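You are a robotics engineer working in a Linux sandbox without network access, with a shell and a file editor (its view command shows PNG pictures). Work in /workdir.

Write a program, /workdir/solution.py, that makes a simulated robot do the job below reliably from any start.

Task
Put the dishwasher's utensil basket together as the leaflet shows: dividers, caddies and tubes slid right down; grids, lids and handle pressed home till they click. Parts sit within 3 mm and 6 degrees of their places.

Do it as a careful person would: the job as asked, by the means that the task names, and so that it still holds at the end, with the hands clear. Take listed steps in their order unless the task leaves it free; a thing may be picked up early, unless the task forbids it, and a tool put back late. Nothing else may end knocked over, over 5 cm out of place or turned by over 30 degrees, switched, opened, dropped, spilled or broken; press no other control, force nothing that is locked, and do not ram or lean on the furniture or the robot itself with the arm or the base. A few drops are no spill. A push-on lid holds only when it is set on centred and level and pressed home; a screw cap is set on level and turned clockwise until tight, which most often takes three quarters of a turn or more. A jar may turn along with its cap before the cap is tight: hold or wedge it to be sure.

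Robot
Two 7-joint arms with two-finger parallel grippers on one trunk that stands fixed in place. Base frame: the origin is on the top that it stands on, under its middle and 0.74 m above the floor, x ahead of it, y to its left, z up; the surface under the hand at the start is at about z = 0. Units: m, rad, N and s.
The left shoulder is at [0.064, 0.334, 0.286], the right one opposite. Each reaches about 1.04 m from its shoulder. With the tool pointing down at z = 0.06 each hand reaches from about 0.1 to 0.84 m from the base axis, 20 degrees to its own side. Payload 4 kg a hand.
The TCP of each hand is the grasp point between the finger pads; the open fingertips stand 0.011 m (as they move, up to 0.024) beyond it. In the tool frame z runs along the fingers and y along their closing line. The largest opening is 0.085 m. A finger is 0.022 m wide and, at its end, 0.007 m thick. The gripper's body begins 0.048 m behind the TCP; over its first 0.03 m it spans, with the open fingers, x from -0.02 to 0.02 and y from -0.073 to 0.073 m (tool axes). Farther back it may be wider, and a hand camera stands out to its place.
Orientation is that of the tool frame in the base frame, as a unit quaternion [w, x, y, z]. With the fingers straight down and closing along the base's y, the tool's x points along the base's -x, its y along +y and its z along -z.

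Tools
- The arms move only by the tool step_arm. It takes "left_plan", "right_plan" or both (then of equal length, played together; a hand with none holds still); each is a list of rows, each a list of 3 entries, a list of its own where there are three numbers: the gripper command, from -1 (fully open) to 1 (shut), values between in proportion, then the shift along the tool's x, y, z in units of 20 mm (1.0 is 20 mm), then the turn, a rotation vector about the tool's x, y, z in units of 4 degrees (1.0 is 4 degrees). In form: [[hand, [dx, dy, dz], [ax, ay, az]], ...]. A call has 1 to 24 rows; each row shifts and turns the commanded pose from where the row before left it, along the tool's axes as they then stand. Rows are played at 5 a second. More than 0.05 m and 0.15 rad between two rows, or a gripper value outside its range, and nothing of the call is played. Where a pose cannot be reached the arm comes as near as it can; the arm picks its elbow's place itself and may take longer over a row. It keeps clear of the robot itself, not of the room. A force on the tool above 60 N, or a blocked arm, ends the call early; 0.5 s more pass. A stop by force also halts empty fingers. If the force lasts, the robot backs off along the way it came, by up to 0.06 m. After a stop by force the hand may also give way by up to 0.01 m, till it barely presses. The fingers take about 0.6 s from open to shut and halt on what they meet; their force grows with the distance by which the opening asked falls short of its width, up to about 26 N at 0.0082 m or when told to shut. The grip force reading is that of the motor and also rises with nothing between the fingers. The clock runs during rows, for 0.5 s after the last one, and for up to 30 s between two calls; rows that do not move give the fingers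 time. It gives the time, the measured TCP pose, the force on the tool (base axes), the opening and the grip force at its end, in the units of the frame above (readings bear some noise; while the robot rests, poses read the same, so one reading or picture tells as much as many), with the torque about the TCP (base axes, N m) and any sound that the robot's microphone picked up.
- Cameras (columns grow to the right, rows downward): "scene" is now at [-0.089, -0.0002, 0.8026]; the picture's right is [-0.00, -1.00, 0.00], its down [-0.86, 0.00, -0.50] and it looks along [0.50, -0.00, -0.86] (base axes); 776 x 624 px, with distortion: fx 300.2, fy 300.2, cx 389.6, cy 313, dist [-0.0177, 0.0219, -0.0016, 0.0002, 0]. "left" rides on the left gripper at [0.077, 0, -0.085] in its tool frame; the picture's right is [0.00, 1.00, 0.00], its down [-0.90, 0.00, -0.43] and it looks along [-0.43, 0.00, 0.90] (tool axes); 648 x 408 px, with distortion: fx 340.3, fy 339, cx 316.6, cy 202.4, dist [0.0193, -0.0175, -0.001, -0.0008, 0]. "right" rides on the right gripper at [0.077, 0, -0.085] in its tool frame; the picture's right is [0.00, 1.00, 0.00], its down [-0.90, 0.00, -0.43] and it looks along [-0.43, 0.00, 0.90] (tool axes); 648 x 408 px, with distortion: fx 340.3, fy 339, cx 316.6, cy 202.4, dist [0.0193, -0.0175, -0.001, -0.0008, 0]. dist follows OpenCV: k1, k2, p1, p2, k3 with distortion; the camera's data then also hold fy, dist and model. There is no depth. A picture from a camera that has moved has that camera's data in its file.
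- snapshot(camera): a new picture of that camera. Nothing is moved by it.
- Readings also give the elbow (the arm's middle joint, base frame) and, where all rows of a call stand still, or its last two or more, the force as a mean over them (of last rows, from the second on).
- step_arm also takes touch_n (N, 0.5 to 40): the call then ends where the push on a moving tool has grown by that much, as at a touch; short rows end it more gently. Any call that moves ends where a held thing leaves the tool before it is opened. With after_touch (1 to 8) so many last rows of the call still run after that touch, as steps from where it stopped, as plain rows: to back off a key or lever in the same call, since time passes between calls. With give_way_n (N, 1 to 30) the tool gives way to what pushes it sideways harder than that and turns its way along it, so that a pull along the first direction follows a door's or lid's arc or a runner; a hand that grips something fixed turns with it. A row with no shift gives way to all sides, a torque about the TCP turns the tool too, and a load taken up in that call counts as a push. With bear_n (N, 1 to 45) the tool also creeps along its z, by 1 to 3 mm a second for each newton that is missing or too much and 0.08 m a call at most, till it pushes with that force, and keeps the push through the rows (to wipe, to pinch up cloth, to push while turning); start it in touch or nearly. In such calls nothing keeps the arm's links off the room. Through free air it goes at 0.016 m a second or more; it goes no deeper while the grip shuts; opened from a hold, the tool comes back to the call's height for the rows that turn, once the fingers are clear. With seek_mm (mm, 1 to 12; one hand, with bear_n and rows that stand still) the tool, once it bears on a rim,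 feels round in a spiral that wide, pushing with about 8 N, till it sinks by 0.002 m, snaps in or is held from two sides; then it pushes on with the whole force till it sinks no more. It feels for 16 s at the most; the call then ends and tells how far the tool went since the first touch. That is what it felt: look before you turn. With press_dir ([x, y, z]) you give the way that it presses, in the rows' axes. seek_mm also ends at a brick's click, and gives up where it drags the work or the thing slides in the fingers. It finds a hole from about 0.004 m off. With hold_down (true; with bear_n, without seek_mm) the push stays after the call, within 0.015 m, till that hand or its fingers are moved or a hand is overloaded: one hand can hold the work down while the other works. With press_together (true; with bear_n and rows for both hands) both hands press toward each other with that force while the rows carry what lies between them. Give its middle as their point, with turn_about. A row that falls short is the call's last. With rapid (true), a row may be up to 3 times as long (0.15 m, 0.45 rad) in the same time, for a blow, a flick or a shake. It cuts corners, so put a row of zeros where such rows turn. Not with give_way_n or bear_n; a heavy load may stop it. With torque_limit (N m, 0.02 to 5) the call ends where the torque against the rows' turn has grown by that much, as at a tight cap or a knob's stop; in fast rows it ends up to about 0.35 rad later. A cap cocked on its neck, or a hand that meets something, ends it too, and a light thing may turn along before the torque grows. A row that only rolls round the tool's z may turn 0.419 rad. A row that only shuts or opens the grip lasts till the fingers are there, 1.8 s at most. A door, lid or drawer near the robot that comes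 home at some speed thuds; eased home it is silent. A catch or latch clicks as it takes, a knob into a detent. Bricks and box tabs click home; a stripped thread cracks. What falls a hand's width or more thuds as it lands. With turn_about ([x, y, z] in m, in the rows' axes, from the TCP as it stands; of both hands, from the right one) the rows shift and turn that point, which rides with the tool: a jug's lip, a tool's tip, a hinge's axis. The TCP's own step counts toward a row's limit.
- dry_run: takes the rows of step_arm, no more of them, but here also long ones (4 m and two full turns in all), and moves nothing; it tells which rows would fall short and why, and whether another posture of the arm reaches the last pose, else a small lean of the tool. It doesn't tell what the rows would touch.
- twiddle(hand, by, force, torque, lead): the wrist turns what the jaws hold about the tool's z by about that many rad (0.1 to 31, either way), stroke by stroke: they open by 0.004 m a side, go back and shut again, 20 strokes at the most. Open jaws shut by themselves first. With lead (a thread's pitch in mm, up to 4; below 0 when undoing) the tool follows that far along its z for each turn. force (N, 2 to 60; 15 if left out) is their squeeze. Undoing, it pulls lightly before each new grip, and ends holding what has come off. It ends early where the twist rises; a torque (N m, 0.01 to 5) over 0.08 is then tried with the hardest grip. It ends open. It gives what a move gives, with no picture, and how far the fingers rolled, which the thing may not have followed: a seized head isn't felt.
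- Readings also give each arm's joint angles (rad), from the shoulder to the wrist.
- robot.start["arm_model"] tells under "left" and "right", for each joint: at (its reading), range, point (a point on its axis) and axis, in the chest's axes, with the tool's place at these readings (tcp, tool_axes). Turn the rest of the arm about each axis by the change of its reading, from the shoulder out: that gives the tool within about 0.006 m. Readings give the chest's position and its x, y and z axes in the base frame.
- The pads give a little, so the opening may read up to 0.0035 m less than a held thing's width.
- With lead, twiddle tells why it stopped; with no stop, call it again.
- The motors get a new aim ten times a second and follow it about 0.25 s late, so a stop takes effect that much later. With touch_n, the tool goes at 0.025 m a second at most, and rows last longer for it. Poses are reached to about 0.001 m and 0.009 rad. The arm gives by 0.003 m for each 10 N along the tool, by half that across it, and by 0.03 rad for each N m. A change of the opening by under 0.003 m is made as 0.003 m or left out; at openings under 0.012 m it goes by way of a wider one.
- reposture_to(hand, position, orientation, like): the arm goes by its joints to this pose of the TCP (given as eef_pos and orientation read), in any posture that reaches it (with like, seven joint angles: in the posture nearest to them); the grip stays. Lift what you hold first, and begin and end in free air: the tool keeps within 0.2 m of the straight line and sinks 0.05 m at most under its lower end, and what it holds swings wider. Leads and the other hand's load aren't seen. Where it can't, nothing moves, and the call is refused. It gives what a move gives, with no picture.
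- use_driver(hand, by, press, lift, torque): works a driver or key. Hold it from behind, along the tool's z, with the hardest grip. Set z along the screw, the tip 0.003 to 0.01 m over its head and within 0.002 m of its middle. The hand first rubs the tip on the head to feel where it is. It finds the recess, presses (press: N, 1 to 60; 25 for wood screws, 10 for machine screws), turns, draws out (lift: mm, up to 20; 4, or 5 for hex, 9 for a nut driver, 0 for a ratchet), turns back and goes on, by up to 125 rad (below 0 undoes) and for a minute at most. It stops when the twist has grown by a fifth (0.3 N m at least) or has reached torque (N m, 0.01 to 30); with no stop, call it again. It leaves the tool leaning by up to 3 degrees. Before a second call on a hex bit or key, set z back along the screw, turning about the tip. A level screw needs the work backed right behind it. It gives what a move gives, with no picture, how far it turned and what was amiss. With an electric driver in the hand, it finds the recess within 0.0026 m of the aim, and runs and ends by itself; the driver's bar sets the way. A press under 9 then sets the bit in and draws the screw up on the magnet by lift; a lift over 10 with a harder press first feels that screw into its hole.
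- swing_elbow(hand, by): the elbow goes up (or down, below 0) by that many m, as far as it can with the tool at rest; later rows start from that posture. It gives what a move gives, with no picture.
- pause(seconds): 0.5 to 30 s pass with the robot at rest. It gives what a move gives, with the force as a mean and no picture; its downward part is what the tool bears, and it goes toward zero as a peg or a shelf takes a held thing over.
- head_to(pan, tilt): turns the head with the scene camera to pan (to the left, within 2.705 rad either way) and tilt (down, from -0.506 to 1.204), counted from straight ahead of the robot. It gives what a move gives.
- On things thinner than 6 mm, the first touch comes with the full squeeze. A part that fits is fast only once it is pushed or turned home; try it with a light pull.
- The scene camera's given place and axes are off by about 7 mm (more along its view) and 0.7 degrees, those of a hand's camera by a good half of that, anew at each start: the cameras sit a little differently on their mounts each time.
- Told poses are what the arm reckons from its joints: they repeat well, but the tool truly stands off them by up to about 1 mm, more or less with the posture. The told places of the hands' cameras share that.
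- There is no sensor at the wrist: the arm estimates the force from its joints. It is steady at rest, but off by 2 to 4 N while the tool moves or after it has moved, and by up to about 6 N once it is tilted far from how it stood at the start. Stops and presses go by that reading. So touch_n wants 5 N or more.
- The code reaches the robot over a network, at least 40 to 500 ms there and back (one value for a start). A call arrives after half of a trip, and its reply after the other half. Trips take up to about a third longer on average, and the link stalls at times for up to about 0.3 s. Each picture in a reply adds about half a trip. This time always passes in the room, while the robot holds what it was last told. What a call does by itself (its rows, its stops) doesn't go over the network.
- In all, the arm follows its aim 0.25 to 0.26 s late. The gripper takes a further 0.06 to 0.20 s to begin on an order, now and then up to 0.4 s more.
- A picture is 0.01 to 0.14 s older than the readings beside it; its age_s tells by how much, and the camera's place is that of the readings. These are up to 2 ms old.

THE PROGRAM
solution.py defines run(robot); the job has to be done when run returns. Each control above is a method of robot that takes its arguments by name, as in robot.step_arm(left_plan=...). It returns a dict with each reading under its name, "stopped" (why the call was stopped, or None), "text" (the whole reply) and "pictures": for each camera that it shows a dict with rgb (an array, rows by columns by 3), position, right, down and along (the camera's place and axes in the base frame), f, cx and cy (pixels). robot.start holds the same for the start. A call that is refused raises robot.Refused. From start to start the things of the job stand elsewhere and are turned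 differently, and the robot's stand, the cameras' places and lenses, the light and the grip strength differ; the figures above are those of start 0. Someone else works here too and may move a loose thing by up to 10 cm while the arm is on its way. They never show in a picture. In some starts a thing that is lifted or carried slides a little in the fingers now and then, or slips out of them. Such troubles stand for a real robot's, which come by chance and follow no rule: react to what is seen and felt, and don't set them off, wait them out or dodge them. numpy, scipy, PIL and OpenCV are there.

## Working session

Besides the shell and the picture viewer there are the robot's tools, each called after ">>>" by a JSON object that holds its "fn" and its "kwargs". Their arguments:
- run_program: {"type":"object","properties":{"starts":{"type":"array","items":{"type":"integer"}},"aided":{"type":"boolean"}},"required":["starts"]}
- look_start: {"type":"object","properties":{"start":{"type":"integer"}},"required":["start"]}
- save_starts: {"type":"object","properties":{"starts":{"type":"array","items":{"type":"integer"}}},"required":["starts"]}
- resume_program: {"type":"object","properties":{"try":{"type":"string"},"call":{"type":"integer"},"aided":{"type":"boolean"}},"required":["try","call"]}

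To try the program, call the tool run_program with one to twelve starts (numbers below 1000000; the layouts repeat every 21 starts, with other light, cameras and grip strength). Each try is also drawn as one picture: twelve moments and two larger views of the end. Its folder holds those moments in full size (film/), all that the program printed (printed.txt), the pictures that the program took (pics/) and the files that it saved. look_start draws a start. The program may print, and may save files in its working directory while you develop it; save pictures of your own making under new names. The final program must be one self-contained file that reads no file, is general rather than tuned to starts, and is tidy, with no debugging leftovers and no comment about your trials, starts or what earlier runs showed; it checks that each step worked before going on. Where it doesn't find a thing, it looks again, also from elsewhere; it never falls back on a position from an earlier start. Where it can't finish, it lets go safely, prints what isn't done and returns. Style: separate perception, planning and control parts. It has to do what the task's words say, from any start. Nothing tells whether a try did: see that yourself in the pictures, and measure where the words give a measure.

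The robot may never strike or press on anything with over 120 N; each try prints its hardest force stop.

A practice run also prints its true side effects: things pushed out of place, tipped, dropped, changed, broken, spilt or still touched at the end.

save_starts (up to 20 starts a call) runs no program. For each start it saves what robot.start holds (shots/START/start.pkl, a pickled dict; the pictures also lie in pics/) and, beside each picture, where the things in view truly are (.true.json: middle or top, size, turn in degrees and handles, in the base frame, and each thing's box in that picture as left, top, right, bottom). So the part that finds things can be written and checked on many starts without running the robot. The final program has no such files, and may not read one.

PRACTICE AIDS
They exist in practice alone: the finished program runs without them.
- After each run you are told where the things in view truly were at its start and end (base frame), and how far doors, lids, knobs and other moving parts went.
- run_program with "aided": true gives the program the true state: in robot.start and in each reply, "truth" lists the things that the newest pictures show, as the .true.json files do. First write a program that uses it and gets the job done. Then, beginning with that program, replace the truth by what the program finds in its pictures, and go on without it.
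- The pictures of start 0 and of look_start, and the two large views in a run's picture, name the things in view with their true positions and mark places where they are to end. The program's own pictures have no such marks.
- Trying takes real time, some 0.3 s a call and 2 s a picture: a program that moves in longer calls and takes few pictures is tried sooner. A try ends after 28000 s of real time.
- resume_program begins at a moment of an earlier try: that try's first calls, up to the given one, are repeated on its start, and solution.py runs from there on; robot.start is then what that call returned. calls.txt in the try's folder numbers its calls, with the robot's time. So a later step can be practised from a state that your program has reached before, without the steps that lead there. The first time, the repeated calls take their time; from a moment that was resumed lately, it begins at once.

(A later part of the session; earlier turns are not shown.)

```bash
cd /workdir; cat > dev/lg.sh <<'E'
#!/bin/bash
# lg.sh run start : compact log
sed -e 's/  */ /g' -e 's/\[ /[/g' -e 's/ \]/]/g' -e 's/\.\([] ]\)/\1/g' -e 's/-0\([] ]\)/0\1/g' /workdir/runs/$1_start$2/log.txt | grep -v "stopped step_arm stopped in row.*touch" | cut -c1-${3:-230}
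E
chmod +x dev/lg.sh; dev/lg.sh 011 1 | head -150
```

```text
 107.0 c42 p13 mount right 4 [4.1 0.9 -1.5 0 -0.1 -0.1]
 138.6 c55 p17 mount left 4 [0.5 -2.9 -5.6 0.3 0 0.4]
 138.6 c55 p17 basket [(np.float64(0.2690971740653236), 220), (np.float64(0.6907279207097551), 312)]
 138.6 c55 p17 world basket(448,60,50|-92) leaflet(793,50,135|-5) caddy(245,329,39|176) caddy(276,484,39|-168) tube(456,-189,43|-179) tube(456,-269,43|175) spoon grid(370,-151,17|-90) spoon grid(148,-247,14|175) fork grid(245,-307
 138.6 c55 p17 == divider left from [0.399 0.401 0.052] to [0.052 0 0.004] 0 seat lean 0 cost 0.0
 180.8 c60 p18 see divider 0.69 [0.1 0.8 0.1 0.1 0.1 0] truth[-0.4, 1.6, 0.4, 0.1] tilt 0
 186.0 c62 p18 gripped 0.0028 [0.3 0.2 -1 -0.1 -0.1 0]
 197.6 c69 p19 work [0.62 0.76] held [0 0.6 -0.7 0.2 0 -0.1] host [0 0.1 0 0 0 0]
 208.5 c76 p21 work [0.75 0.76] held [-0.2 0.6 0.6 -0.3 0 -0.1] host [0.1 -0.3 0 0 0 0]
 208.5 c76 p21 miss [-1.9 -0.5 -1 0 -0.1 0.3]
 212.8 c81 p23 work [0.78 0.77] held [0.2 0.5 -0.1 -0.3 0 -0.1] host [-0.3 0.2 0.1 0 0 0]
 212.8 c81 p23 miss [0.7 -0.6 0 0 -0.4 0.4]
 217.1 c86 p25 work [0.78 0.77] held [-0.1 -0.2 0 0.1 0 0.1] host [0.2 -0.1 0 0 0 0]
 217.1 c86 p25 miss [-0.7 0.4 0.1 0 -0.3 0.3]
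 221.4 c91 p27 work [0.8 0.77] held [0.1 0.2 -0.1 -0.1 -0.1 0] host [-0.1 0 0 0 0 0]
 221.4 c91 p27 miss [0.3 0.8 -0.1 -0.1 -0.4 0.4]
 225.7 c96 p29 work [0.78 0.76] held [-0.1 0 -0.2 0 0 0] host [0.2 0 0 0 0 0]
 225.7 c96 p29 miss [0.7 -0.2 -0.1 -0.1 -0.4 0.4]
 230.0 c101 p31 work [0.77 0.77] held [0.1 0 0 0 0.1 0] host [-0.1 0.1 0 0 0 0]
 230.0 c101 p31 miss [-0.3 -0.6 0.9 0.1 -0.4 0.5]
 238.2 c103 p31 entry None [1.9 0.3 87.4 0.1 -0.5 0.3]
 246.2 c105 p31 stopped step_arm stopped in row 14 (left hand): the force on the tool changed by as much as was asked; the commanded pose now lies on the row's line, as far along as the tool go [0.5 -0.8 -0.5]
 246.2 c105 p31 down -0.1 [0.5 -0.8 -0.5]
 252.1 c111 p33 seat 0.78 [1.4 0.7 0.6 0.5 -0.9 0.2] truth[0.0, 0.1, 0.7, 0.1] tilt 0
 252.1 c111 p33 == divider left from [0.399 0.476 0.053] to [-0.052 0 0.004] 0 seat lean 0 cost 0.0
 270.7 c118 p34 see divider 0.65 [0.3 0.8 0.8 0.1 -1 0.5] truth[-1.4, 0.8, 1.4, 0.3] tilt 0
 276.1 c120 p34 gripped 0.0028 [0 -0.5 -0.9 0.1 0 -0.1]
 287.6 c125 p35 work [0.64 0.78] held [-0.7 0.9 0.8 0 -0.3 -0.3] host [0.5 0.8 0.1 0 0 0]
 299.0 c132 p37 work [0.81 0.75] held [0.6 0.6 -0.2 -0.3 1.5 -0.1] host [-0.3 -0.4 0.1 0 0 -0.1]
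 299.0 c132 p37 miss [-2 0.6 1.4 1.2 -0.2 0.4]
 303.2 c137 p39 work [0.81 0.76] held [-0.1 -0.2 0 0.1 0 0] host [-0.1 0.1 0 0 0 0]
 303.2 c137 p39 miss [0 -0.3 -0.4 0.1 0 -0.5]
 311.4 c139 p39 entry None [2.1 0.7 86.6 0.1 -0.1 -0.4]
 319.5 c141 p39 stopped step_arm stopped in row 14 (left hand): the force on the tool changed by as much as was asked; the commanded pose now lies on the row's line, as far along as the tool go [0.7 -1.9 1]
 319.5 c141 p39 down -0.2 [0.7 -1.9 1]
 325.3 c147 p41 seat 0.81 [0.4 0.5 0 0 -0.3 -0.2] truth[-1.5, 0.5, 0.2, 0.8] tilt 0
 325.3 c147 p41 == spoon grid right from [0.37 -0.151 0.017] to [0.026 0 0.092] 0 seat lean 0 cost 0.0
 345.5 c153 p42 see spoon grid 0.68 [0.1 0 0.3 0.5 0.1 -0.1] truth[-0.3, 0.8, 0.6, -0.0] tilt 0
 350.1 c155 p42 gripped 0.006 [0.6 -1.1 -0.8 0.1 0.2 0.2]
 356.5 c160 p43 work [0.79 0.85] held [-0.3 0.9 -0.4 0.1 -0.7 0.1] host [0.3 0.1 0 0 0 -0.5]
 360.4 c163 p44 work [0.79 0.83] held [0.1 0.1 -0.2 0 0.2 0] host [0.2 -0.5 0 0 0 0]
 360.4 c163 p44 miss [-1.4 -1 0.1 0.1 0.1 -0.1]
 362.9 c166 p45 work [0.82 0.83] held [0.1 0 0.1 -0.1 0.1 0] host [-0.1 0.1 0.1 0 0 0]
 362.9 c166 p45 miss [-0.6 0.4 -0.1 0.2 0.2 -0.1]
 366.1 c167 p45 entry None [0.6 1 2.8 0.3 0.2 0]
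 368.4 c168 p45 stopped step_arm stopped in row 8 (right hand): the force on the tool changed by as much as was asked; the commanded pose now lies on the row's line, as far along as the tool go [-1.5 -1.4 0.6]
 368.4 c168 p45 down 1.4 [-1.5 -1.4 0.6]
 373.6 c173 p45 heard snap
 374.8 c174 p45 pressed True
 379.1 c178 p46 seat 0.67 [0 0.1 0.5 0 0 0] truth[-0.4, 0.7, 0.7, 0.4] tilt 0
 379.1 c178 p46 == spoon grid right from [0.148 -0.247 0.014] to [-0.026 0 0.092] 180 seat lean 31 cost 3.1
 389.7 c183 p47 see spoon grid 0.78 [1.1 -0.3 -0.3 -0.5 -1 0.1] truth[0.4, 1.1, 0.5, -0.1] tilt 0
 394.3 c185 p47 gripped 0.006 [-0.9 0.2 0.3 -0.1 0.2 0.1]
 407.9 c192 p48 work [0.8 0.8] held [0.7 0.9 0 -0.1 0.7 0] host [0.1 -0.5 0.2 0 0 0]
 411.7 c195 p49 work [0.82 0.76] held [-0.1 -0.1 -0.4 0 0 0] host [-0.1 0.1 0 0 0 0]
 411.7 c195 p49 miss [-0.1 1.1 0.1 0.1 0 0]
 414.4 c198 p50 work [0.83 0.8] held [0.1 0 0.1 0 0 0] host [0.3 0 0 0 0 0]
 414.4 c198 p50 miss [0.3 0.1 0 0.1 0 -0.1]
 417.6 c199 p50 entry None [0.5 -0.7 3.1 0.2 0 -0.1]
 419.8 c200 p50 stopped step_arm stopped in row 8 (right hand): the force on the tool changed by as much as was asked; the commanded pose now lies on the row's line, as far along as the tool go [-1 0.3 1.9]
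 419.8 c200 p50 down 1.5 [-1 0.3 1.9]
 426.1 c206 p50 heard snap
 427.5 c207 p50 pressed True
 431.8 c211 p51 seat 0.84 [0.8 0.1 0.1 -0.2 -0.2 -0.2] truth[0.1, 1.2, 0.4, 0.3] tilt 0
 431.8 c211 p51 == fork grid right from [0.245 -0.151 0.018] to [0.078 0 0.092] 0 seat lean 0 cost 0.9
 447.3 c216 p52 see fork grid 0.63 [0 -0.9 -0.2 -1.2 -0.2 0] truth[-0.2, 0.8, 1.1, 0.1] tilt 0
 452.0 c218 p52 gripped 0.006 [-0.6 -0.6 0 0 -0.2 -0.1]
 458.8 c223 p53 work [0.76 0.75] held [-1.4 0.9 0.7 0.2 -0.7 0.1] host [-0.1 0.4 0.1 0 0 0]
 462.7 c226 p54 work [0.76 0.81] held [0.1 0 -0.2 0.1 -0.1 0.1] host [-0.3 0 0 0 0 0.1]
 462.7 c226 p54 miss [-1.1 -0.4 0.1 0 -0.3 -0.3]
 465.3 c229 p55 work [0.77 0.77] held [0 0 -0.1 -0.1 0 0] host [0 0.1 0 0 0 0]
 465.3 c229 p55 miss [-0.1 -0.1 0 0 -0.3 -0.2]
 468.6 c230 p55 entry None [1.3 0.3 3.3 0.1 -0.2 -0.2]
 470.8 c231 p55 stopped step_arm stopped in row 7 (right hand): the force on the tool changed by as much as was asked; the commanded pose now lies on the row's line, as far along as the tool go [-1 -1.2 2.6]
 470.8 c231 p55 down 1.5 [-1 -1.2 2.6]
 477.0 c237 p55 heard snap
 478.5 c238 p55 pressed True
 482.9 c242 p56 seat 0.72 [0.4 0.5 -1.6 -0.3 -0.8 0] truth[1.6, 1.4, -1.2, 0.4] tilt 0
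 482.9 c242 p56 == fork grid left from [0.245 -0.307 0.018] to [-0.078 0 0.092] 0 seat lean 0 cost 2.2
 500.9 c248 p57 see fork grid 0.62 [0.7 -0.1 -0.1 1 -0.2 0] truth[0.4, 0.7, 0.9, 0.1] tilt 0
 505.4 c250 p57 gripped 0.006 [-0.3 -0.2 0 0.1 -0.1 0.1]
 516.8 c255 p58 work [0.77 0.8] held [-0.1 0.9 0.8 -0.1 -0.6 -0.2] host [-0.6 -0.6 0 0 0 0]
 520.7 c258 p59 work [0.78 0.85] held [0.1 0 -0.1 0 0.2 -0.1] host [-0.5 0.1 0 0 0 -0.1]
 520.7 c258 p59 miss [-1.1 -1 0.3 -0.2 0 0.1]
 523.4 c261 p60 work [0.8 0.85] held [-0.1 0 -0.2 0 -0.2 0] host [0.2 -0.1 0 0 0 0]
 523.4 c261 p60 miss [-0.1 -0.6 0.3 -0.1 -0.2 0.1]
 526.6 c262 p60 entry None [0.7 0.8 3.2 -0.1 -0.2 0.2]
 529.0 c263 p60 stopped step_arm stopped in row 8 (left hand): the force on the tool changed by as much as was asked; the commanded pose now lies on the row's line, as far along as the tool got [0.6 -2.7 1.2]
 529.0 c263 p60 down 1.3 [0.6 -2.7 1.2]
 534.2 c268 p60 heard snap
 535.5 c269 p60 pressed True
 539.7 c273 p61 seat 0.74 [0.1 0.2 0.2 0.2 0 0] truth[0.6, -0.0, 0.6, 0.3] tilt 0
 539.7 c273 p61 == caddy left from [0.276 0.484 0.039] to [0.135 0 0] 0 seat lean 0 cost 0.4
 555.8 c279 p62 see caddy 0.78 [0.7 0.8 0.2 0.2 -0.2 -0.1] truth[-0.8, 1.0, 0.0, 0.2] tilt 0
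 561.0 c281 p62 gripped 0.0559 [-0.1 -0.2 1.3 -0.3 0.2 0]
 578.2 c288 p63 work [0.76 0.55] held [0.2 0.8 0.9 0 0.3 0.1] host [-0.4 1.4 0 0 0 0.3]
 583.9 c291 p64 work [0.75 0.38] held [-0.2 0 0 0 -0.1 0] host [-0.1 -0.3 0 0 0 -0.1]
 583.9 c291 p64 TROUBLE the basket isn't where it was
 599.3 c297 p65 stopped step_arm stopped in row 18 (left hand): the force on the tool changed by as much as was asked; the commanded pose now lies on the row's line, as far along as the tool go [-0.4 -3.1 0.3]
 635.4 c311 p68 follow basket 0.2621057956408667 [148.6 160.4 -0.1 0 0 -5.1]
 635.4 c311 p68 == caddy left from [0.3 0.033 0.037] to [0.135 0 0] 0 seat lean 0 cost 0.0
 652.5 c316 p69 see caddy 0.74 [-1.3 -0.4 -2.1 0 0 0.1] truth[-0.9, 1.0, -0.0, 0.5] tilt 0
 657.8 c318 p69 gripped 0.0559 [-0.4 0.3 -0.2 0 -0.1 0.1]
 664.3 c323 p70 work [0.77 0.75] held [-1.2 0.9 -0.2 0 0 -0.2] host [-0.1 0.1 0 0 0 0]
 669.9 c326 p71 work [0.75 0.78] held [0.1 -0.1 -0.1 0.1 0 0] host [0.1 0.1 -0.1 0 0 0.1]
 669.9 c326 p71 miss [3.1 -1.8 0.8 -0.1 0.1 -0.2]
 672.6 c329 p72 work [0.74 0.75] held [-0.3 0.1 -0.2 0 -0.1 0] host [0 -0.6 -0.1 0 0 0]
 672.6 c329 p72 miss [0 0.2 -0.2 -0.1 -0.1 -0.2]
 676.0 c330 p72 entry None [0.2 1.5 51.9 0 0 -0.2]
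 682.4 c332 p72 stopped step_arm stopped in row 14 (left hand): the force on the tool changed by as much as was asked; the commanded pose now lies on the row's line, as far along as the tool go [1.2 -2.4 -0.1]
 682.4 c332 p72 down -0.0 [1.2 -2.4 -0.1]
 686.6 c336 p73 seat 0.73 [-1.2 0.4 1.2 0.1 -0.1 -0.1] truth[-0.1, 2.6, 1.6, 0.4] tilt 0
 686.6 c336 p73 == caddy left from [0.245 0.329 0.039] to [0.3 0.03 0] 0 STOPOVER lean 22 cost 5.1
 700.3 c343 p74 see caddy 0.77 [0.7 0.9 0.7 0.2 0 0.2] truth[-0.5, 0.9, 0.8, 0.2] tilt 0
 705.5 c345 p74 gripped 0.0559 [0.5 -0.4 0.1 0 0.1 -0.2]
 723.7 c352 p75 stopped step_arm stopped in row 18 (left hand): the force on the tool changed by as much as was asked; the commanded pose now lies on the row's line, as far along as the tool go [-2 -2.6 -0.4]
 727.6 c355 p75 == caddy left from [0.296 0.03 0.037] to [-0.135 0 0] 180 seat lean 0 cost 0.0
 745.4 c361 p76 see caddy 0.8 [-2.1 1.4 -2 0.1 0.2 0] truth[0.2, 1.2, -0.0, -0.1] tilt 0
 748.0 c364 p77 see caddy 0.81 [0 0 0.1 0 0 0] truth[0.2, 1.2, 0.1, -0.0] tilt 0
 753.6 c366 p77 gripped 0.0559 [0 -0.2 0.3 0 -0.1 -0.2]
 761.5 c371 p78 work [0.79 0.8] held [-0.2 0.9 -0.1 -0.1 0.2 -0.2] host [0.7 0.9 -0.2 0 0 0.1]
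 767.1 c374 p79 work [0.76 0.01] held [0.1 0 -0.8 0 0 0] host [0.4 0.9 -0.7 0 0 0.1]
 767.1 c374 p79 TROUBLE the basket isn't where it was
 782.6 c380 p80 stopped step_arm stopped in row 18 (left hand): the force on the tool changed by as much as was asked; the commanded pose now lies on the row's line, as far along as the tool go [-0.5 -1.7 1.4]
 816.7 c394 p83 follow basket 0.2711285456925194 [148.6 137.9 0 0 0 -5.3]
 816.7 c394 p83 == caddy left from [0.3 0.027 0.037] to [-0.135 0 0] 180 seat lean 0 cost 0.0
 826.9 c399 p84 see caddy 0.74 [0.7 3.2 -2.3 -0.1 0.1 0.2] truth[0.3, 0.9, -0.1, 0.1] tilt 0
 829.5 c402 p85 see caddy 0.75 [0 -0.1 0.1 0 0 0] truth[0.3, 0.8, 0.0, 0.1] tilt 0
 835.1 c404 p85 gripped 0.0559 [-0.4 0 0.2 0.1 0 0.2]
 841.5 c409 p86 work [0.78 0] held [0.3 0.8 -0.5 0.1 0.1 0.1] host [0 2 -0.3 0 0 0.1]
 841.5 c409 p86 TROUBLE the basket isn't where it was
 859.7 c416 p87 stopped step_arm stopped in row 18 (left hand): the force on the tool changed by as much as was asked; the commanded pose now lies on the row's line, as far along as the tool go [-0.9 -0.9 1.2]
 893.9 c430 p90 follow basket 0.2216187985651394 [137.3 142.7 0 0 0 10.6]
 893.9 c430 p90 == caddy left from [0.299 0.027 0.037] to [-0.135 0 0] 180 seat lean 0 cost 0.0
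 903.3 c435 p91 see caddy 0.74 [1 0.9 -2 0 0.2 0.1] truth[0.5, 1.6, -0.0, -0.3] tilt 0
 908.7 c437 p91 gripped 0.0559 [0.1 -0.1 0 0 0.1 -0.2]
 915.1 c442 p92 work [0.78 0.28] held [0.6 0.7 -2.3 0.2 0 -0.1] host [0 4.4 -1.6 0 0 0.1]
 915.1 c442 p92 TROUBLE the basket isn't where it was
 916.9 c443 p92 short left step_arm [-0.2 -0.1 4.8 0.1 0 0.3] [0.29 0.31 -0.06 1.63 0.02 1.21 1.24] 
 933.1 c449 p93 stopped step_arm stopped in row 17 (left hand): the force on the tool changed by as much as was asked; the commanded pose now lies on the row's line, as far along as the tool go [-0.4 -2.4 0.5]
 967.2 c463 p96 follow basket 0.2617628534765575 [143.3 81.9 -0.1 0 0 0.4]
 967.2 c463 p96 == caddy left from [0.3 0.026 0.037] to [-0.135 0 0] 180 seat lean 0 cost 0.0
 976.8 c468 p97 see caddy 0.74 [1.1 3.5 -2.1 0.2 0.3 0.1] truth[-0.2, 1.3, 0.0, 0.3] tilt 0
 979.3 c471 p98 see caddy 0.76 [-0.1 -0.1 0.1 0 0 0] truth[-0.2, 1.2, 0.1, 0.3] tilt 0
 984.7 c473 p98 gripped 0.0559 [-0.3 -0.3 0.5 -0.3 0.1 -0.1]
 991.7 c478 p99 work [0.8 0.15] held [0.2 0.2 -1.4 0.4 -0.2 0] host [1.3 0.2 -2.2 0 0 0.5]
 991.7 c478 p99 TROUBLE the basket isn't where it was
 993.6 c479 p99 short left step_arm [-0.1 0.5 24.2 -0.2 0 -0.3] [0.09 0.29 -0.38 1.36 0.1 1.52 1.16] 
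 994.7 c480 p99 short left step_arm [-0.1 0.4 36.2 0 0.1 -0.3] [0.1 0.29 -0.38 1.22 0.1 1.66 1.16] 
1021.4 c490 p100 stopped step_arm stopped in row 17 (left hand): the force on the tool changed by as much as was asked; the commanded pose now lies on the row's line, as far along as the tool go [-0.2 -3 2.3]
```

```bash
cd /workdir; ls dev dev/src dev/exp runs; wc -l dev/src/*
```

```text
dev:
build.py
cal0.pkl
cal0.py
cal1.pkl
cal1.py
cal2.pkl
cal2.py
col1.pkl
col1.py
col2.py
col3.py
col4.py
crop.py
data.py
dims.py
dv.py
exp
f1.py
f2.py
f3.py
lg.sh
lib0.py
meas.py
mont.py
ov0.py
src
t1.py
t2.py
t3.py
t4.py
t5.py

dev/exp:
log.py
x1.py
x2.py
x3.py

dev/src:
a_geometry.py
b_shapes.py
c_vision.py
d_finding.py
e_kinematics.py
f_planning.py
g_arm.py
h_job.py

runs:
002_start2
003_start0
004_start0
005_start0
006_start0
007_start0
008_start0
009_start0
010_start1
010_start10
010_start12
010_start13
010_start15
010_start17
010_start2
010_start4
010_start7
010_start9
011_start1
  115 dev/src/a_geometry.py
  223 dev/src/b_shapes.py
  320 dev/src/c_vision.py
  238 dev/src/d_finding.py
   74 dev/src/e_kinematics.py
  344 dev/src/f_planning.py
  183 dev/src/g_arm.py
  461 dev/src/h_job.py
 1958 total
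```

```bash
cd /workdir/dev; cat src/a_geometry.py src/b_shapes.py
```

```text
from dataclasses import dataclass
from functools import cached_property
from itertools import islice, product

import cv2
import numpy as np
from scipy.spatial.transform import Rotation

MM = 0.001
DEG = np.pi / 180
UP = np.array([0.0, 0.0, 1.0])


# ======================================================================
# Geometry
# ======================================================================

def rotation(vector):
    return cv2.Rodrigues(np.asarray(vector, float))[0]


def rotation_vector(matrix):
    return Rotation.from_matrix(matrix[:3, :3]).as_rotvec()


def frame(position=(0, 0, 0), axes=None):
    pose = np.eye(4)
    pose[:3, 3] = position
    if axes is not None:
        pose[:3, :3] = axes
    return pose


def shift(x=0.0, y=0.0, z=0.0):
    return frame((x, y, z))


def turn(x=0.0, y=0.0, z=0.0):
    return frame(axes=rotation((x, y, z)))


def inverse(pose):
    return frame(-pose[:3, :3].T @ pose[:3, 3], pose[:3, :3].T)


def apply(pose, points):
    return np.asarray(points) @ pose[:3, :3].T + pose[:3, 3]


def nudge(pose, twist):
    """The pose shifted and turned about its own origin, along the outer axes."""
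    return frame(pose[:3, 3] + twist[:3], rotation(twist[3:]) @ pose[:3, :3])


def twist_between(start, end):
    return np.r_[end[:3, 3] - start[:3, 3], rotation_vector(end[:3, :3] @ start[:3, :3].T)]


def gap_between(start, end):
    twist = twist_between(start, end)
    return np.linalg.norm(twist[:3]), np.linalg.norm(twist[3:])


def heading(pose):
    return np.arctan2(pose[1, 0], pose[0, 0])


def wrap(angle):
    return (angle + np.pi) % (2 * np.pi) - np.pi


def unit(vectors):
    vectors = np.asarray(vectors, float)
    return vectors / np.maximum(np.linalg.norm(vectors, axis=-1, keepdims=True), 1e-12)


def squared_up(matrix):
    left, _, right = np.linalg.svd(matrix)
    return left @ right


def ray_spans(origin, rays, boxes):
    """Where each ray enters and leaves each box, in multiples of the ray."""
    rays = np.where(np.abs(rays) < 1e-9, 1e-9, rays).astype(np.float32)
    corners = (boxes - origin).astype(np.float32)
    enter, leave = None, None
    for axis in range(3):
        low = corners[None, :, 0, axis] / rays[:, axis, None]
        high = corners[None, :, 1, axis] / rays[:, axis, None]
        near, far = np.minimum(low, high), np.maximum(low, high)
        enter = near if enter is None else np.maximum(enter, near)
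        leave = far if leave is None else np.minimum(leave, far)
    return enter, leave


def box_distance(points, boxes):
    """Signed distance of each point from the nearest of the boxes."""
    middle, half = boxes.mean(1), (boxes[:, 1] - boxes[:, 0]) / 2
    excess = np.abs(points[:, None] - middle) - half
    outside = np.linalg.norm(np.maximum(excess, 0), axis=2)
    return (outside + np.minimum(excess.max(2), 0)).min(1)


def separation(pose, boxes, other_pose, other_boxes):
    """Least gap between two sets of boxes; below zero where they overlap."""
    own, other = pose[:3, :3], other_pose[:3, :3]
    axes = np.vstack([own.T, other.T, np.cross(own.T[:, None], other.T[None]).reshape(9, 3)])
    axes = unit(axes[np.linalg.norm(axes, axis=1) > 1e-3])
    middles = [apply(p, b.mean(1)) @ axes.T for p, b in ((pose, boxes), (other_pose, other_boxes))]
    radii = [(b[:, 1] - b[:, 0]) / 2 @ np.abs(axes @ r).T for r, b in ((own, boxes), (other, other_boxes))]
    return (np.abs(middles[0][:, None] - middles[1]) - radii[0][:, None] - radii[1]).max(2).min()


def blend(start, end, share):
    return nudge(start, share * twist_between(start, end))
from a_geometry import *  #DEV


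# ======================================================================
# Shapes of the things (mm; each stands on z = 0 of its own frame)
# ======================================================================

def block(x, y, z):
    """A box from three (low, high) spans; a single number spans both ways."""
    spans = [sorted(span) if np.ndim(span) else (-span, span) for span in (x, y, z)]
    return np.array(spans, float).T * MM


def holes(count, pitch, width, middle=0.0):
    centres = middle + (np.arange(count) - (count - 1) / 2) * pitch
    return [((centre - width / 2) * MM, (centre + width / 2) * MM) for centre in centres]


def perforated(plate, **holes_by_axis):
    """The bars that are left of a plate with rows and columns of holes."""
    bars = []
    for name, openings in holes_by_axis.items():
        axis = "xyz".index(name)
        stops = [plate[0, axis], *np.ravel(openings), plate[1, axis]]
        for low, high in zip(stops[::2], stops[1::2]):
            bars.append(plate.copy())
            bars[-1][:, axis] = low, high
    return bars


def box_edges(boxes, spacing):
    """Points on the convex edges of a union of boxes: places, directions, face normals."""
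    boxes = np.round(boxes, 6)
    cuts = [np.unique(boxes[:, :, axis]) for axis in range(3)]
    filled = np.zeros([len(cut) + 1 for cut in cuts], bool)
    for box in boxes:
        filled[tuple(slice(*np.searchsorted(cuts[a], box[:, a]) + 1) for a in range(3))] = True
    points, directions, normals = [], [], []
    axes = np.eye(3)
    for along, first, second in ((0, 1, 2), (1, 2, 0), (2, 0, 1)):
        cells = filled.transpose(first, second, along)
        around = {(1, 1): cells[:-1, :-1], (1, -1): cells[:-1, 1:],
                  (-1, 1): cells[1:, :-1], (-1, -1): cells[1:, 1:]}
        alone = sum(cell.astype(int) for cell in around.values()) == 1
        for (out_first, out_second), cell in around.items():
            change = np.diff((cell & alone).astype(int), axis=2)
            for (i, j, start), (_, _, end) in zip(np.argwhere(change > 0), np.argwhere(change < 0)):
                low, high = cuts[along][start], cuts[along][end]
                if high - low < 2.5 * MM:
                    continue
                count = max(1, int((high - low) / spacing))
                for place in low + (np.arange(count) + 0.5) * (high - low) / count:
                    points.append(axes[along] * place + axes[first] * cuts[first][i]
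                                  + axes[second] * cuts[second][j])
                    directions.append(axes[along])
                    normals.append((axes[first] * out_first, axes[second] * out_second))
    return np.array(points), np.array(directions), np.array(normals)


def box_faces(boxes, spacing):
    """Points on the outer faces of a union of boxes, with their normals."""
    points, normals = [], []
    for box in boxes:
        counts = np.maximum(1, np.round((box[1] - box[0]) / spacing)).astype(int)
        ticks = [box[0, a] + (np.arange(n) + 0.5) * (box[1, a] - box[0, a]) / n
                 for a, n in enumerate(counts)]
        for axis in range(3):
            for side in (0, 1):
                grid = np.meshgrid(*(box[side, a] if a == axis else ticks[a] for a in range(3)))
                points.append(np.stack(grid, -1).reshape(-1, 3))
                normals.append(np.tile(np.eye(3)[axis] * (2 * side - 1), (len(points[-1]), 1)))
    points, normals = np.concatenate(points), np.concatenate(normals)
    outer = box_distance(points + 0.2 * MM * normals, boxes) > 0
    return points[outer], normals[outer]


class Shape:
    """A rigid thing: `hull` has its plates without their holes, `bars` with them."""

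    def __init__(self, name, colour, plain, plates=(), spacing=4 * MM):
        self.name, self.colour, self.perforated = name, colour, bool(plates)
        self.hull = np.array([*plain, *(plate for plate, _ in plates)])
        self.bars = np.array([*plain, *(bar for plate, pattern in plates
                                        for bar in perforated(plate, **pattern))])
        self.points, self.directions, self.normals = box_edges(self.bars, spacing)
        outward = 0.3 * MM * self.normals
        self.main = np.all([box_distance(self.points + outward[:, k] - outward[:, 1 - k], self.hull) > 0
                            for k in (0, 1)], axis=0)
        self.smooth = np.zeros(len(self.points), bool)
        self.face_points, self.face_normals = box_faces(self.bars, 1.5 * spacing)
        self.measure()

    def measure(self):
        self.bounds = np.array([self.hull[:, 0].min(0), self.hull[:, 1].max(0)])
        self.middle = self.bounds.mean(0)
        self.radius = np.linalg.norm(self.bounds[1] - self.middle)
        self.outline = self.points[self.main]

    def add_pipe(self, outer, inner, height, facets=48):
        """Adds an upright pipe about the z axis."""
        step = 2 * np.pi / facets
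        ring = lambda angle: np.array([np.cos(angle), np.sin(angle), 0.0])
        edges, faces = [], []
        for k in range(facets):
            out, along = ring(k * step), ring(k * step + np.pi / 2)
            sides = ring((k - 0.5) * step), ring((k + 0.5) * step)
            edges += [(out * outer + UP * z, UP, sides, True) for z in np.arange(4 * MM, height, 4 * MM)]
            if k % 2 == 0:
                edges += [(out * outer + UP * height, along, (out, UP), False),
                          (out * inner + UP * height, along, (-out, UP), False),
                          (out * outer, along, (out, -UP), False)]
            if k % 4 == 0:
                faces += [(out * outer + UP * z, out) for z in np.arange(4 * MM, height, 6 * MM)]
                faces += [(out * (outer + inner) / 2 + UP * height, UP)]
        for name, added in zip(("points", "directions", "normals", "smooth"), zip(*edges)):
            setattr(self, name, np.concatenate([getattr(self, name), added]))
        for name, added in zip(("face_points", "face_normals"), zip(*faces)):
            setattr(self, name, np.concatenate([getattr(self, name), added]))
        self.main = np.r_[self.main, np.ones(len(edges), bool)]
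        core = [block(*(0.985 * outer / MM * ring(angle)[:2]), (0, height / MM))
                for angle in np.radians([15, 30, 45, 60, 75])]
        self.hull, self.bars = np.concatenate([self.hull, core]), np.concatenate([self.bars, core])
        self.measure()
        return self


def basket_shape():
    rows, columns = holes(6, 14.86, 12.2, 52), holes(22, 8.95, 5.6)
    plates = [(block(102, 45, (0, 4)), dict(x=columns, y=holes(9, 9.23, 5.6)))]
    plain = []
    for side in (-1, 1):
        plates.append((block(102, (42 * side, 45 * side), (0, 100)), dict(x=columns, z=rows)))
        plates.append((block((99 * side, 102 * side), 45, (0, 100)), dict(y=holes(9, 8.57, 5.6), z=rows)))
        for slot in (-52, 0, 52):
            plain.append(block((slot - 5.4, slot + 5.4), (42 * side, 45 * side), (0, 100)))
            plain += [block((slot + 1.8 * k, slot + 5.4 * k), (38 * side, 42 * side), (0, 100)) for k in (-1, 1)]
        front = 52 * side
        plain.append(block((99 * side, 102 * side), 13.8, (0, 60)))
        plain.append(block((front - 13.8, front + 13.8), (-45, -42), (0, 60)))
        for k in (-1, 1):
            plain.append(block((102 * side, 109.3 * side), (11 * k, 13.8 * k), (0, 60)))
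            plain.append(block((106.5 * side, 109.3 * side), (4.3 * k, 13.8 * k), (0, 60)))
            plain.append(block((front + 11 * k, front + 13.8 * k), (-52.3, -45), (0, 60)))
            plain.append(block((front + 4.3 * k, front + 13.8 * k), (-52.3, -49.5), (0, 60)))
    return Shape("basket", "grey", plain, plates, spacing=6 * MM)


def divider_shape():
    plate = block(1.5, 41.5, (0, 96)), dict(y=holes(8, 8.67, 5.4), z=holes(6, 12.85, 9.9, 51))
    return Shape("divider", "white", [], [plate])


def handle_shape():
    plate = block(1.5, 41.5, (0, 112.3)), dict(y=holes(8, 8.77, 5.9), z=holes(7, 13.4, 10.8, 59))
    posts = [block(1.5, (28.3 * side, 38 * side), (112.3, 140.2)) for side in (-1, 1)]
    return Shape("handle", "dark", [*posts, block(4.6, 38, (140.2, 156))], [plate])


def caddy_shape():
    rows, columns = holes(4, 14.77, 12, 37), holes(5, 8.57, 5.4)
    plates = [(block(25, 28, (0, 4)), dict(x=columns, y=holes(5, 9.76, 6.3)))]
    for side in (-1, 1):
        plates.append((block(25, (25 * side, 28 * side), (0, 70)), dict(x=columns, z=rows)))
        plates.append((block((22 * side, 25 * side), 28, (0, 70)), dict(y=columns, z=rows)))
    rail = [block((-29.2, -25), 4, (6, 59.5)), block((-32.3, -29.2), 10, (6, 59.5))]
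    return Shape("caddy", "teal", rail, plates)


def tube_shape():
    rail = [block((-16.2, -11), 4, (6, 59.5)), block((-19.3, -16.2), 10, (6, 59.5))]
    return Shape("tube", "orange", rail).add_pipe(12 * MM, 9 * MM, 80 * MM)


def cover_shape(name, colour, half_x, half_y, pattern):
    """A grid or lid: a plate with a fin on top and two skirts below."""
    skirts = [block(half_x - 3.7, ((half_y - 6.5) * side, (half_y - 3.5) * side), (0, 8)) for side in (-1, 1)]
    plate = block(half_x, half_y, (8, 11)), pattern
    return Shape(name, colour, [*skirts, block(16.5, 3, (11, 25.8))], [plate], spacing=3 * MM)


def tray_shape():
    rims = [block((117 * side, 120 * side), 150, (3, 12)) for side in (-1, 1)]
    rims += [block(110, (157 * side, 160 * side), (3, 12)) for side in (-1, 1)]
    return Shape("tray", "brown", [block(117, 157, (0, 4)), *rims], spacing=10 * MM)


TRAY = tray_shape()
LEAFLET = Shape("leaflet", "grey", [block((0, 1), 210, (0, 297))], spacing=10 * MM)
LEAFLET_LEAN = turn(y=30 * DEG)
BASKET = basket_shape()
DIVIDER = divider_shape()
HANDLE = handle_shape()
CADDY = caddy_shape()
TUBE = tube_shape()
SPOON_GRID = cover_shape("spoon grid", "yellow", 23.5, 45, dict(x=holes(2, 17.9, 14.8), y=holes(4, 20, 17.3)))
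FORK_GRID = cover_shape("fork grid", "blue", 23.5, 45, dict(x=holes(4, 9, 5.65), y=holes(1, 0, 75.8)))
LID = cover_shape("caddy lid", "dark", 25, 28, dict(x=holes(6, 6.5, 3.15), y=holes(6, 7.5, 4.45)))


def fingertip(opening):
    """How far the fingertips stand beyond the TCP."""
    return np.sqrt(57.5 ** 2 - (opening / 2 / MM - 5.7) ** 2) * MM - 33 * MM


def finger_boxes(opening):
    """Pads, finger backs, knuckles and links in the tool frame."""
    gap, tip = opening / 2 / MM, fingertip(opening) / MM
    boxes = []
    for side in (-1, 1):
        span = lambda inner, outer: (side * inner, side * outer)
        boxes += [block(11.3, span(gap, gap + 7.5), (tip - 38, tip)),
                  block(11.3, span(gap, gap + 13.5), (tip - 38, tip - 4)),
                  block(14, span(gap, gap + 27), (tip - 54, tip - 33)),
                  block(20, span(max(gap - 8, 3), min(gap + 38, 73)), (tip - 72, tip - 48))]
    return np.array(boxes)


def hand_boxes(opening):
    """The fingers, the gripper's body, its camera and the wrist in the tool frame."""
    body = [block(19, 68, (-94, -60)), block(19, 30, (-62, -46)), block(37, 39, (-245, -97)),
            block((-54, -28), 17, (-119, -80)), block((35, 97), 15, (-126, -80)),
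            block((35, 80), 48, (-167, -136)), block(48, 48, (-355, -240))]
    return np.concatenate([finger_boxes(opening), body])
```

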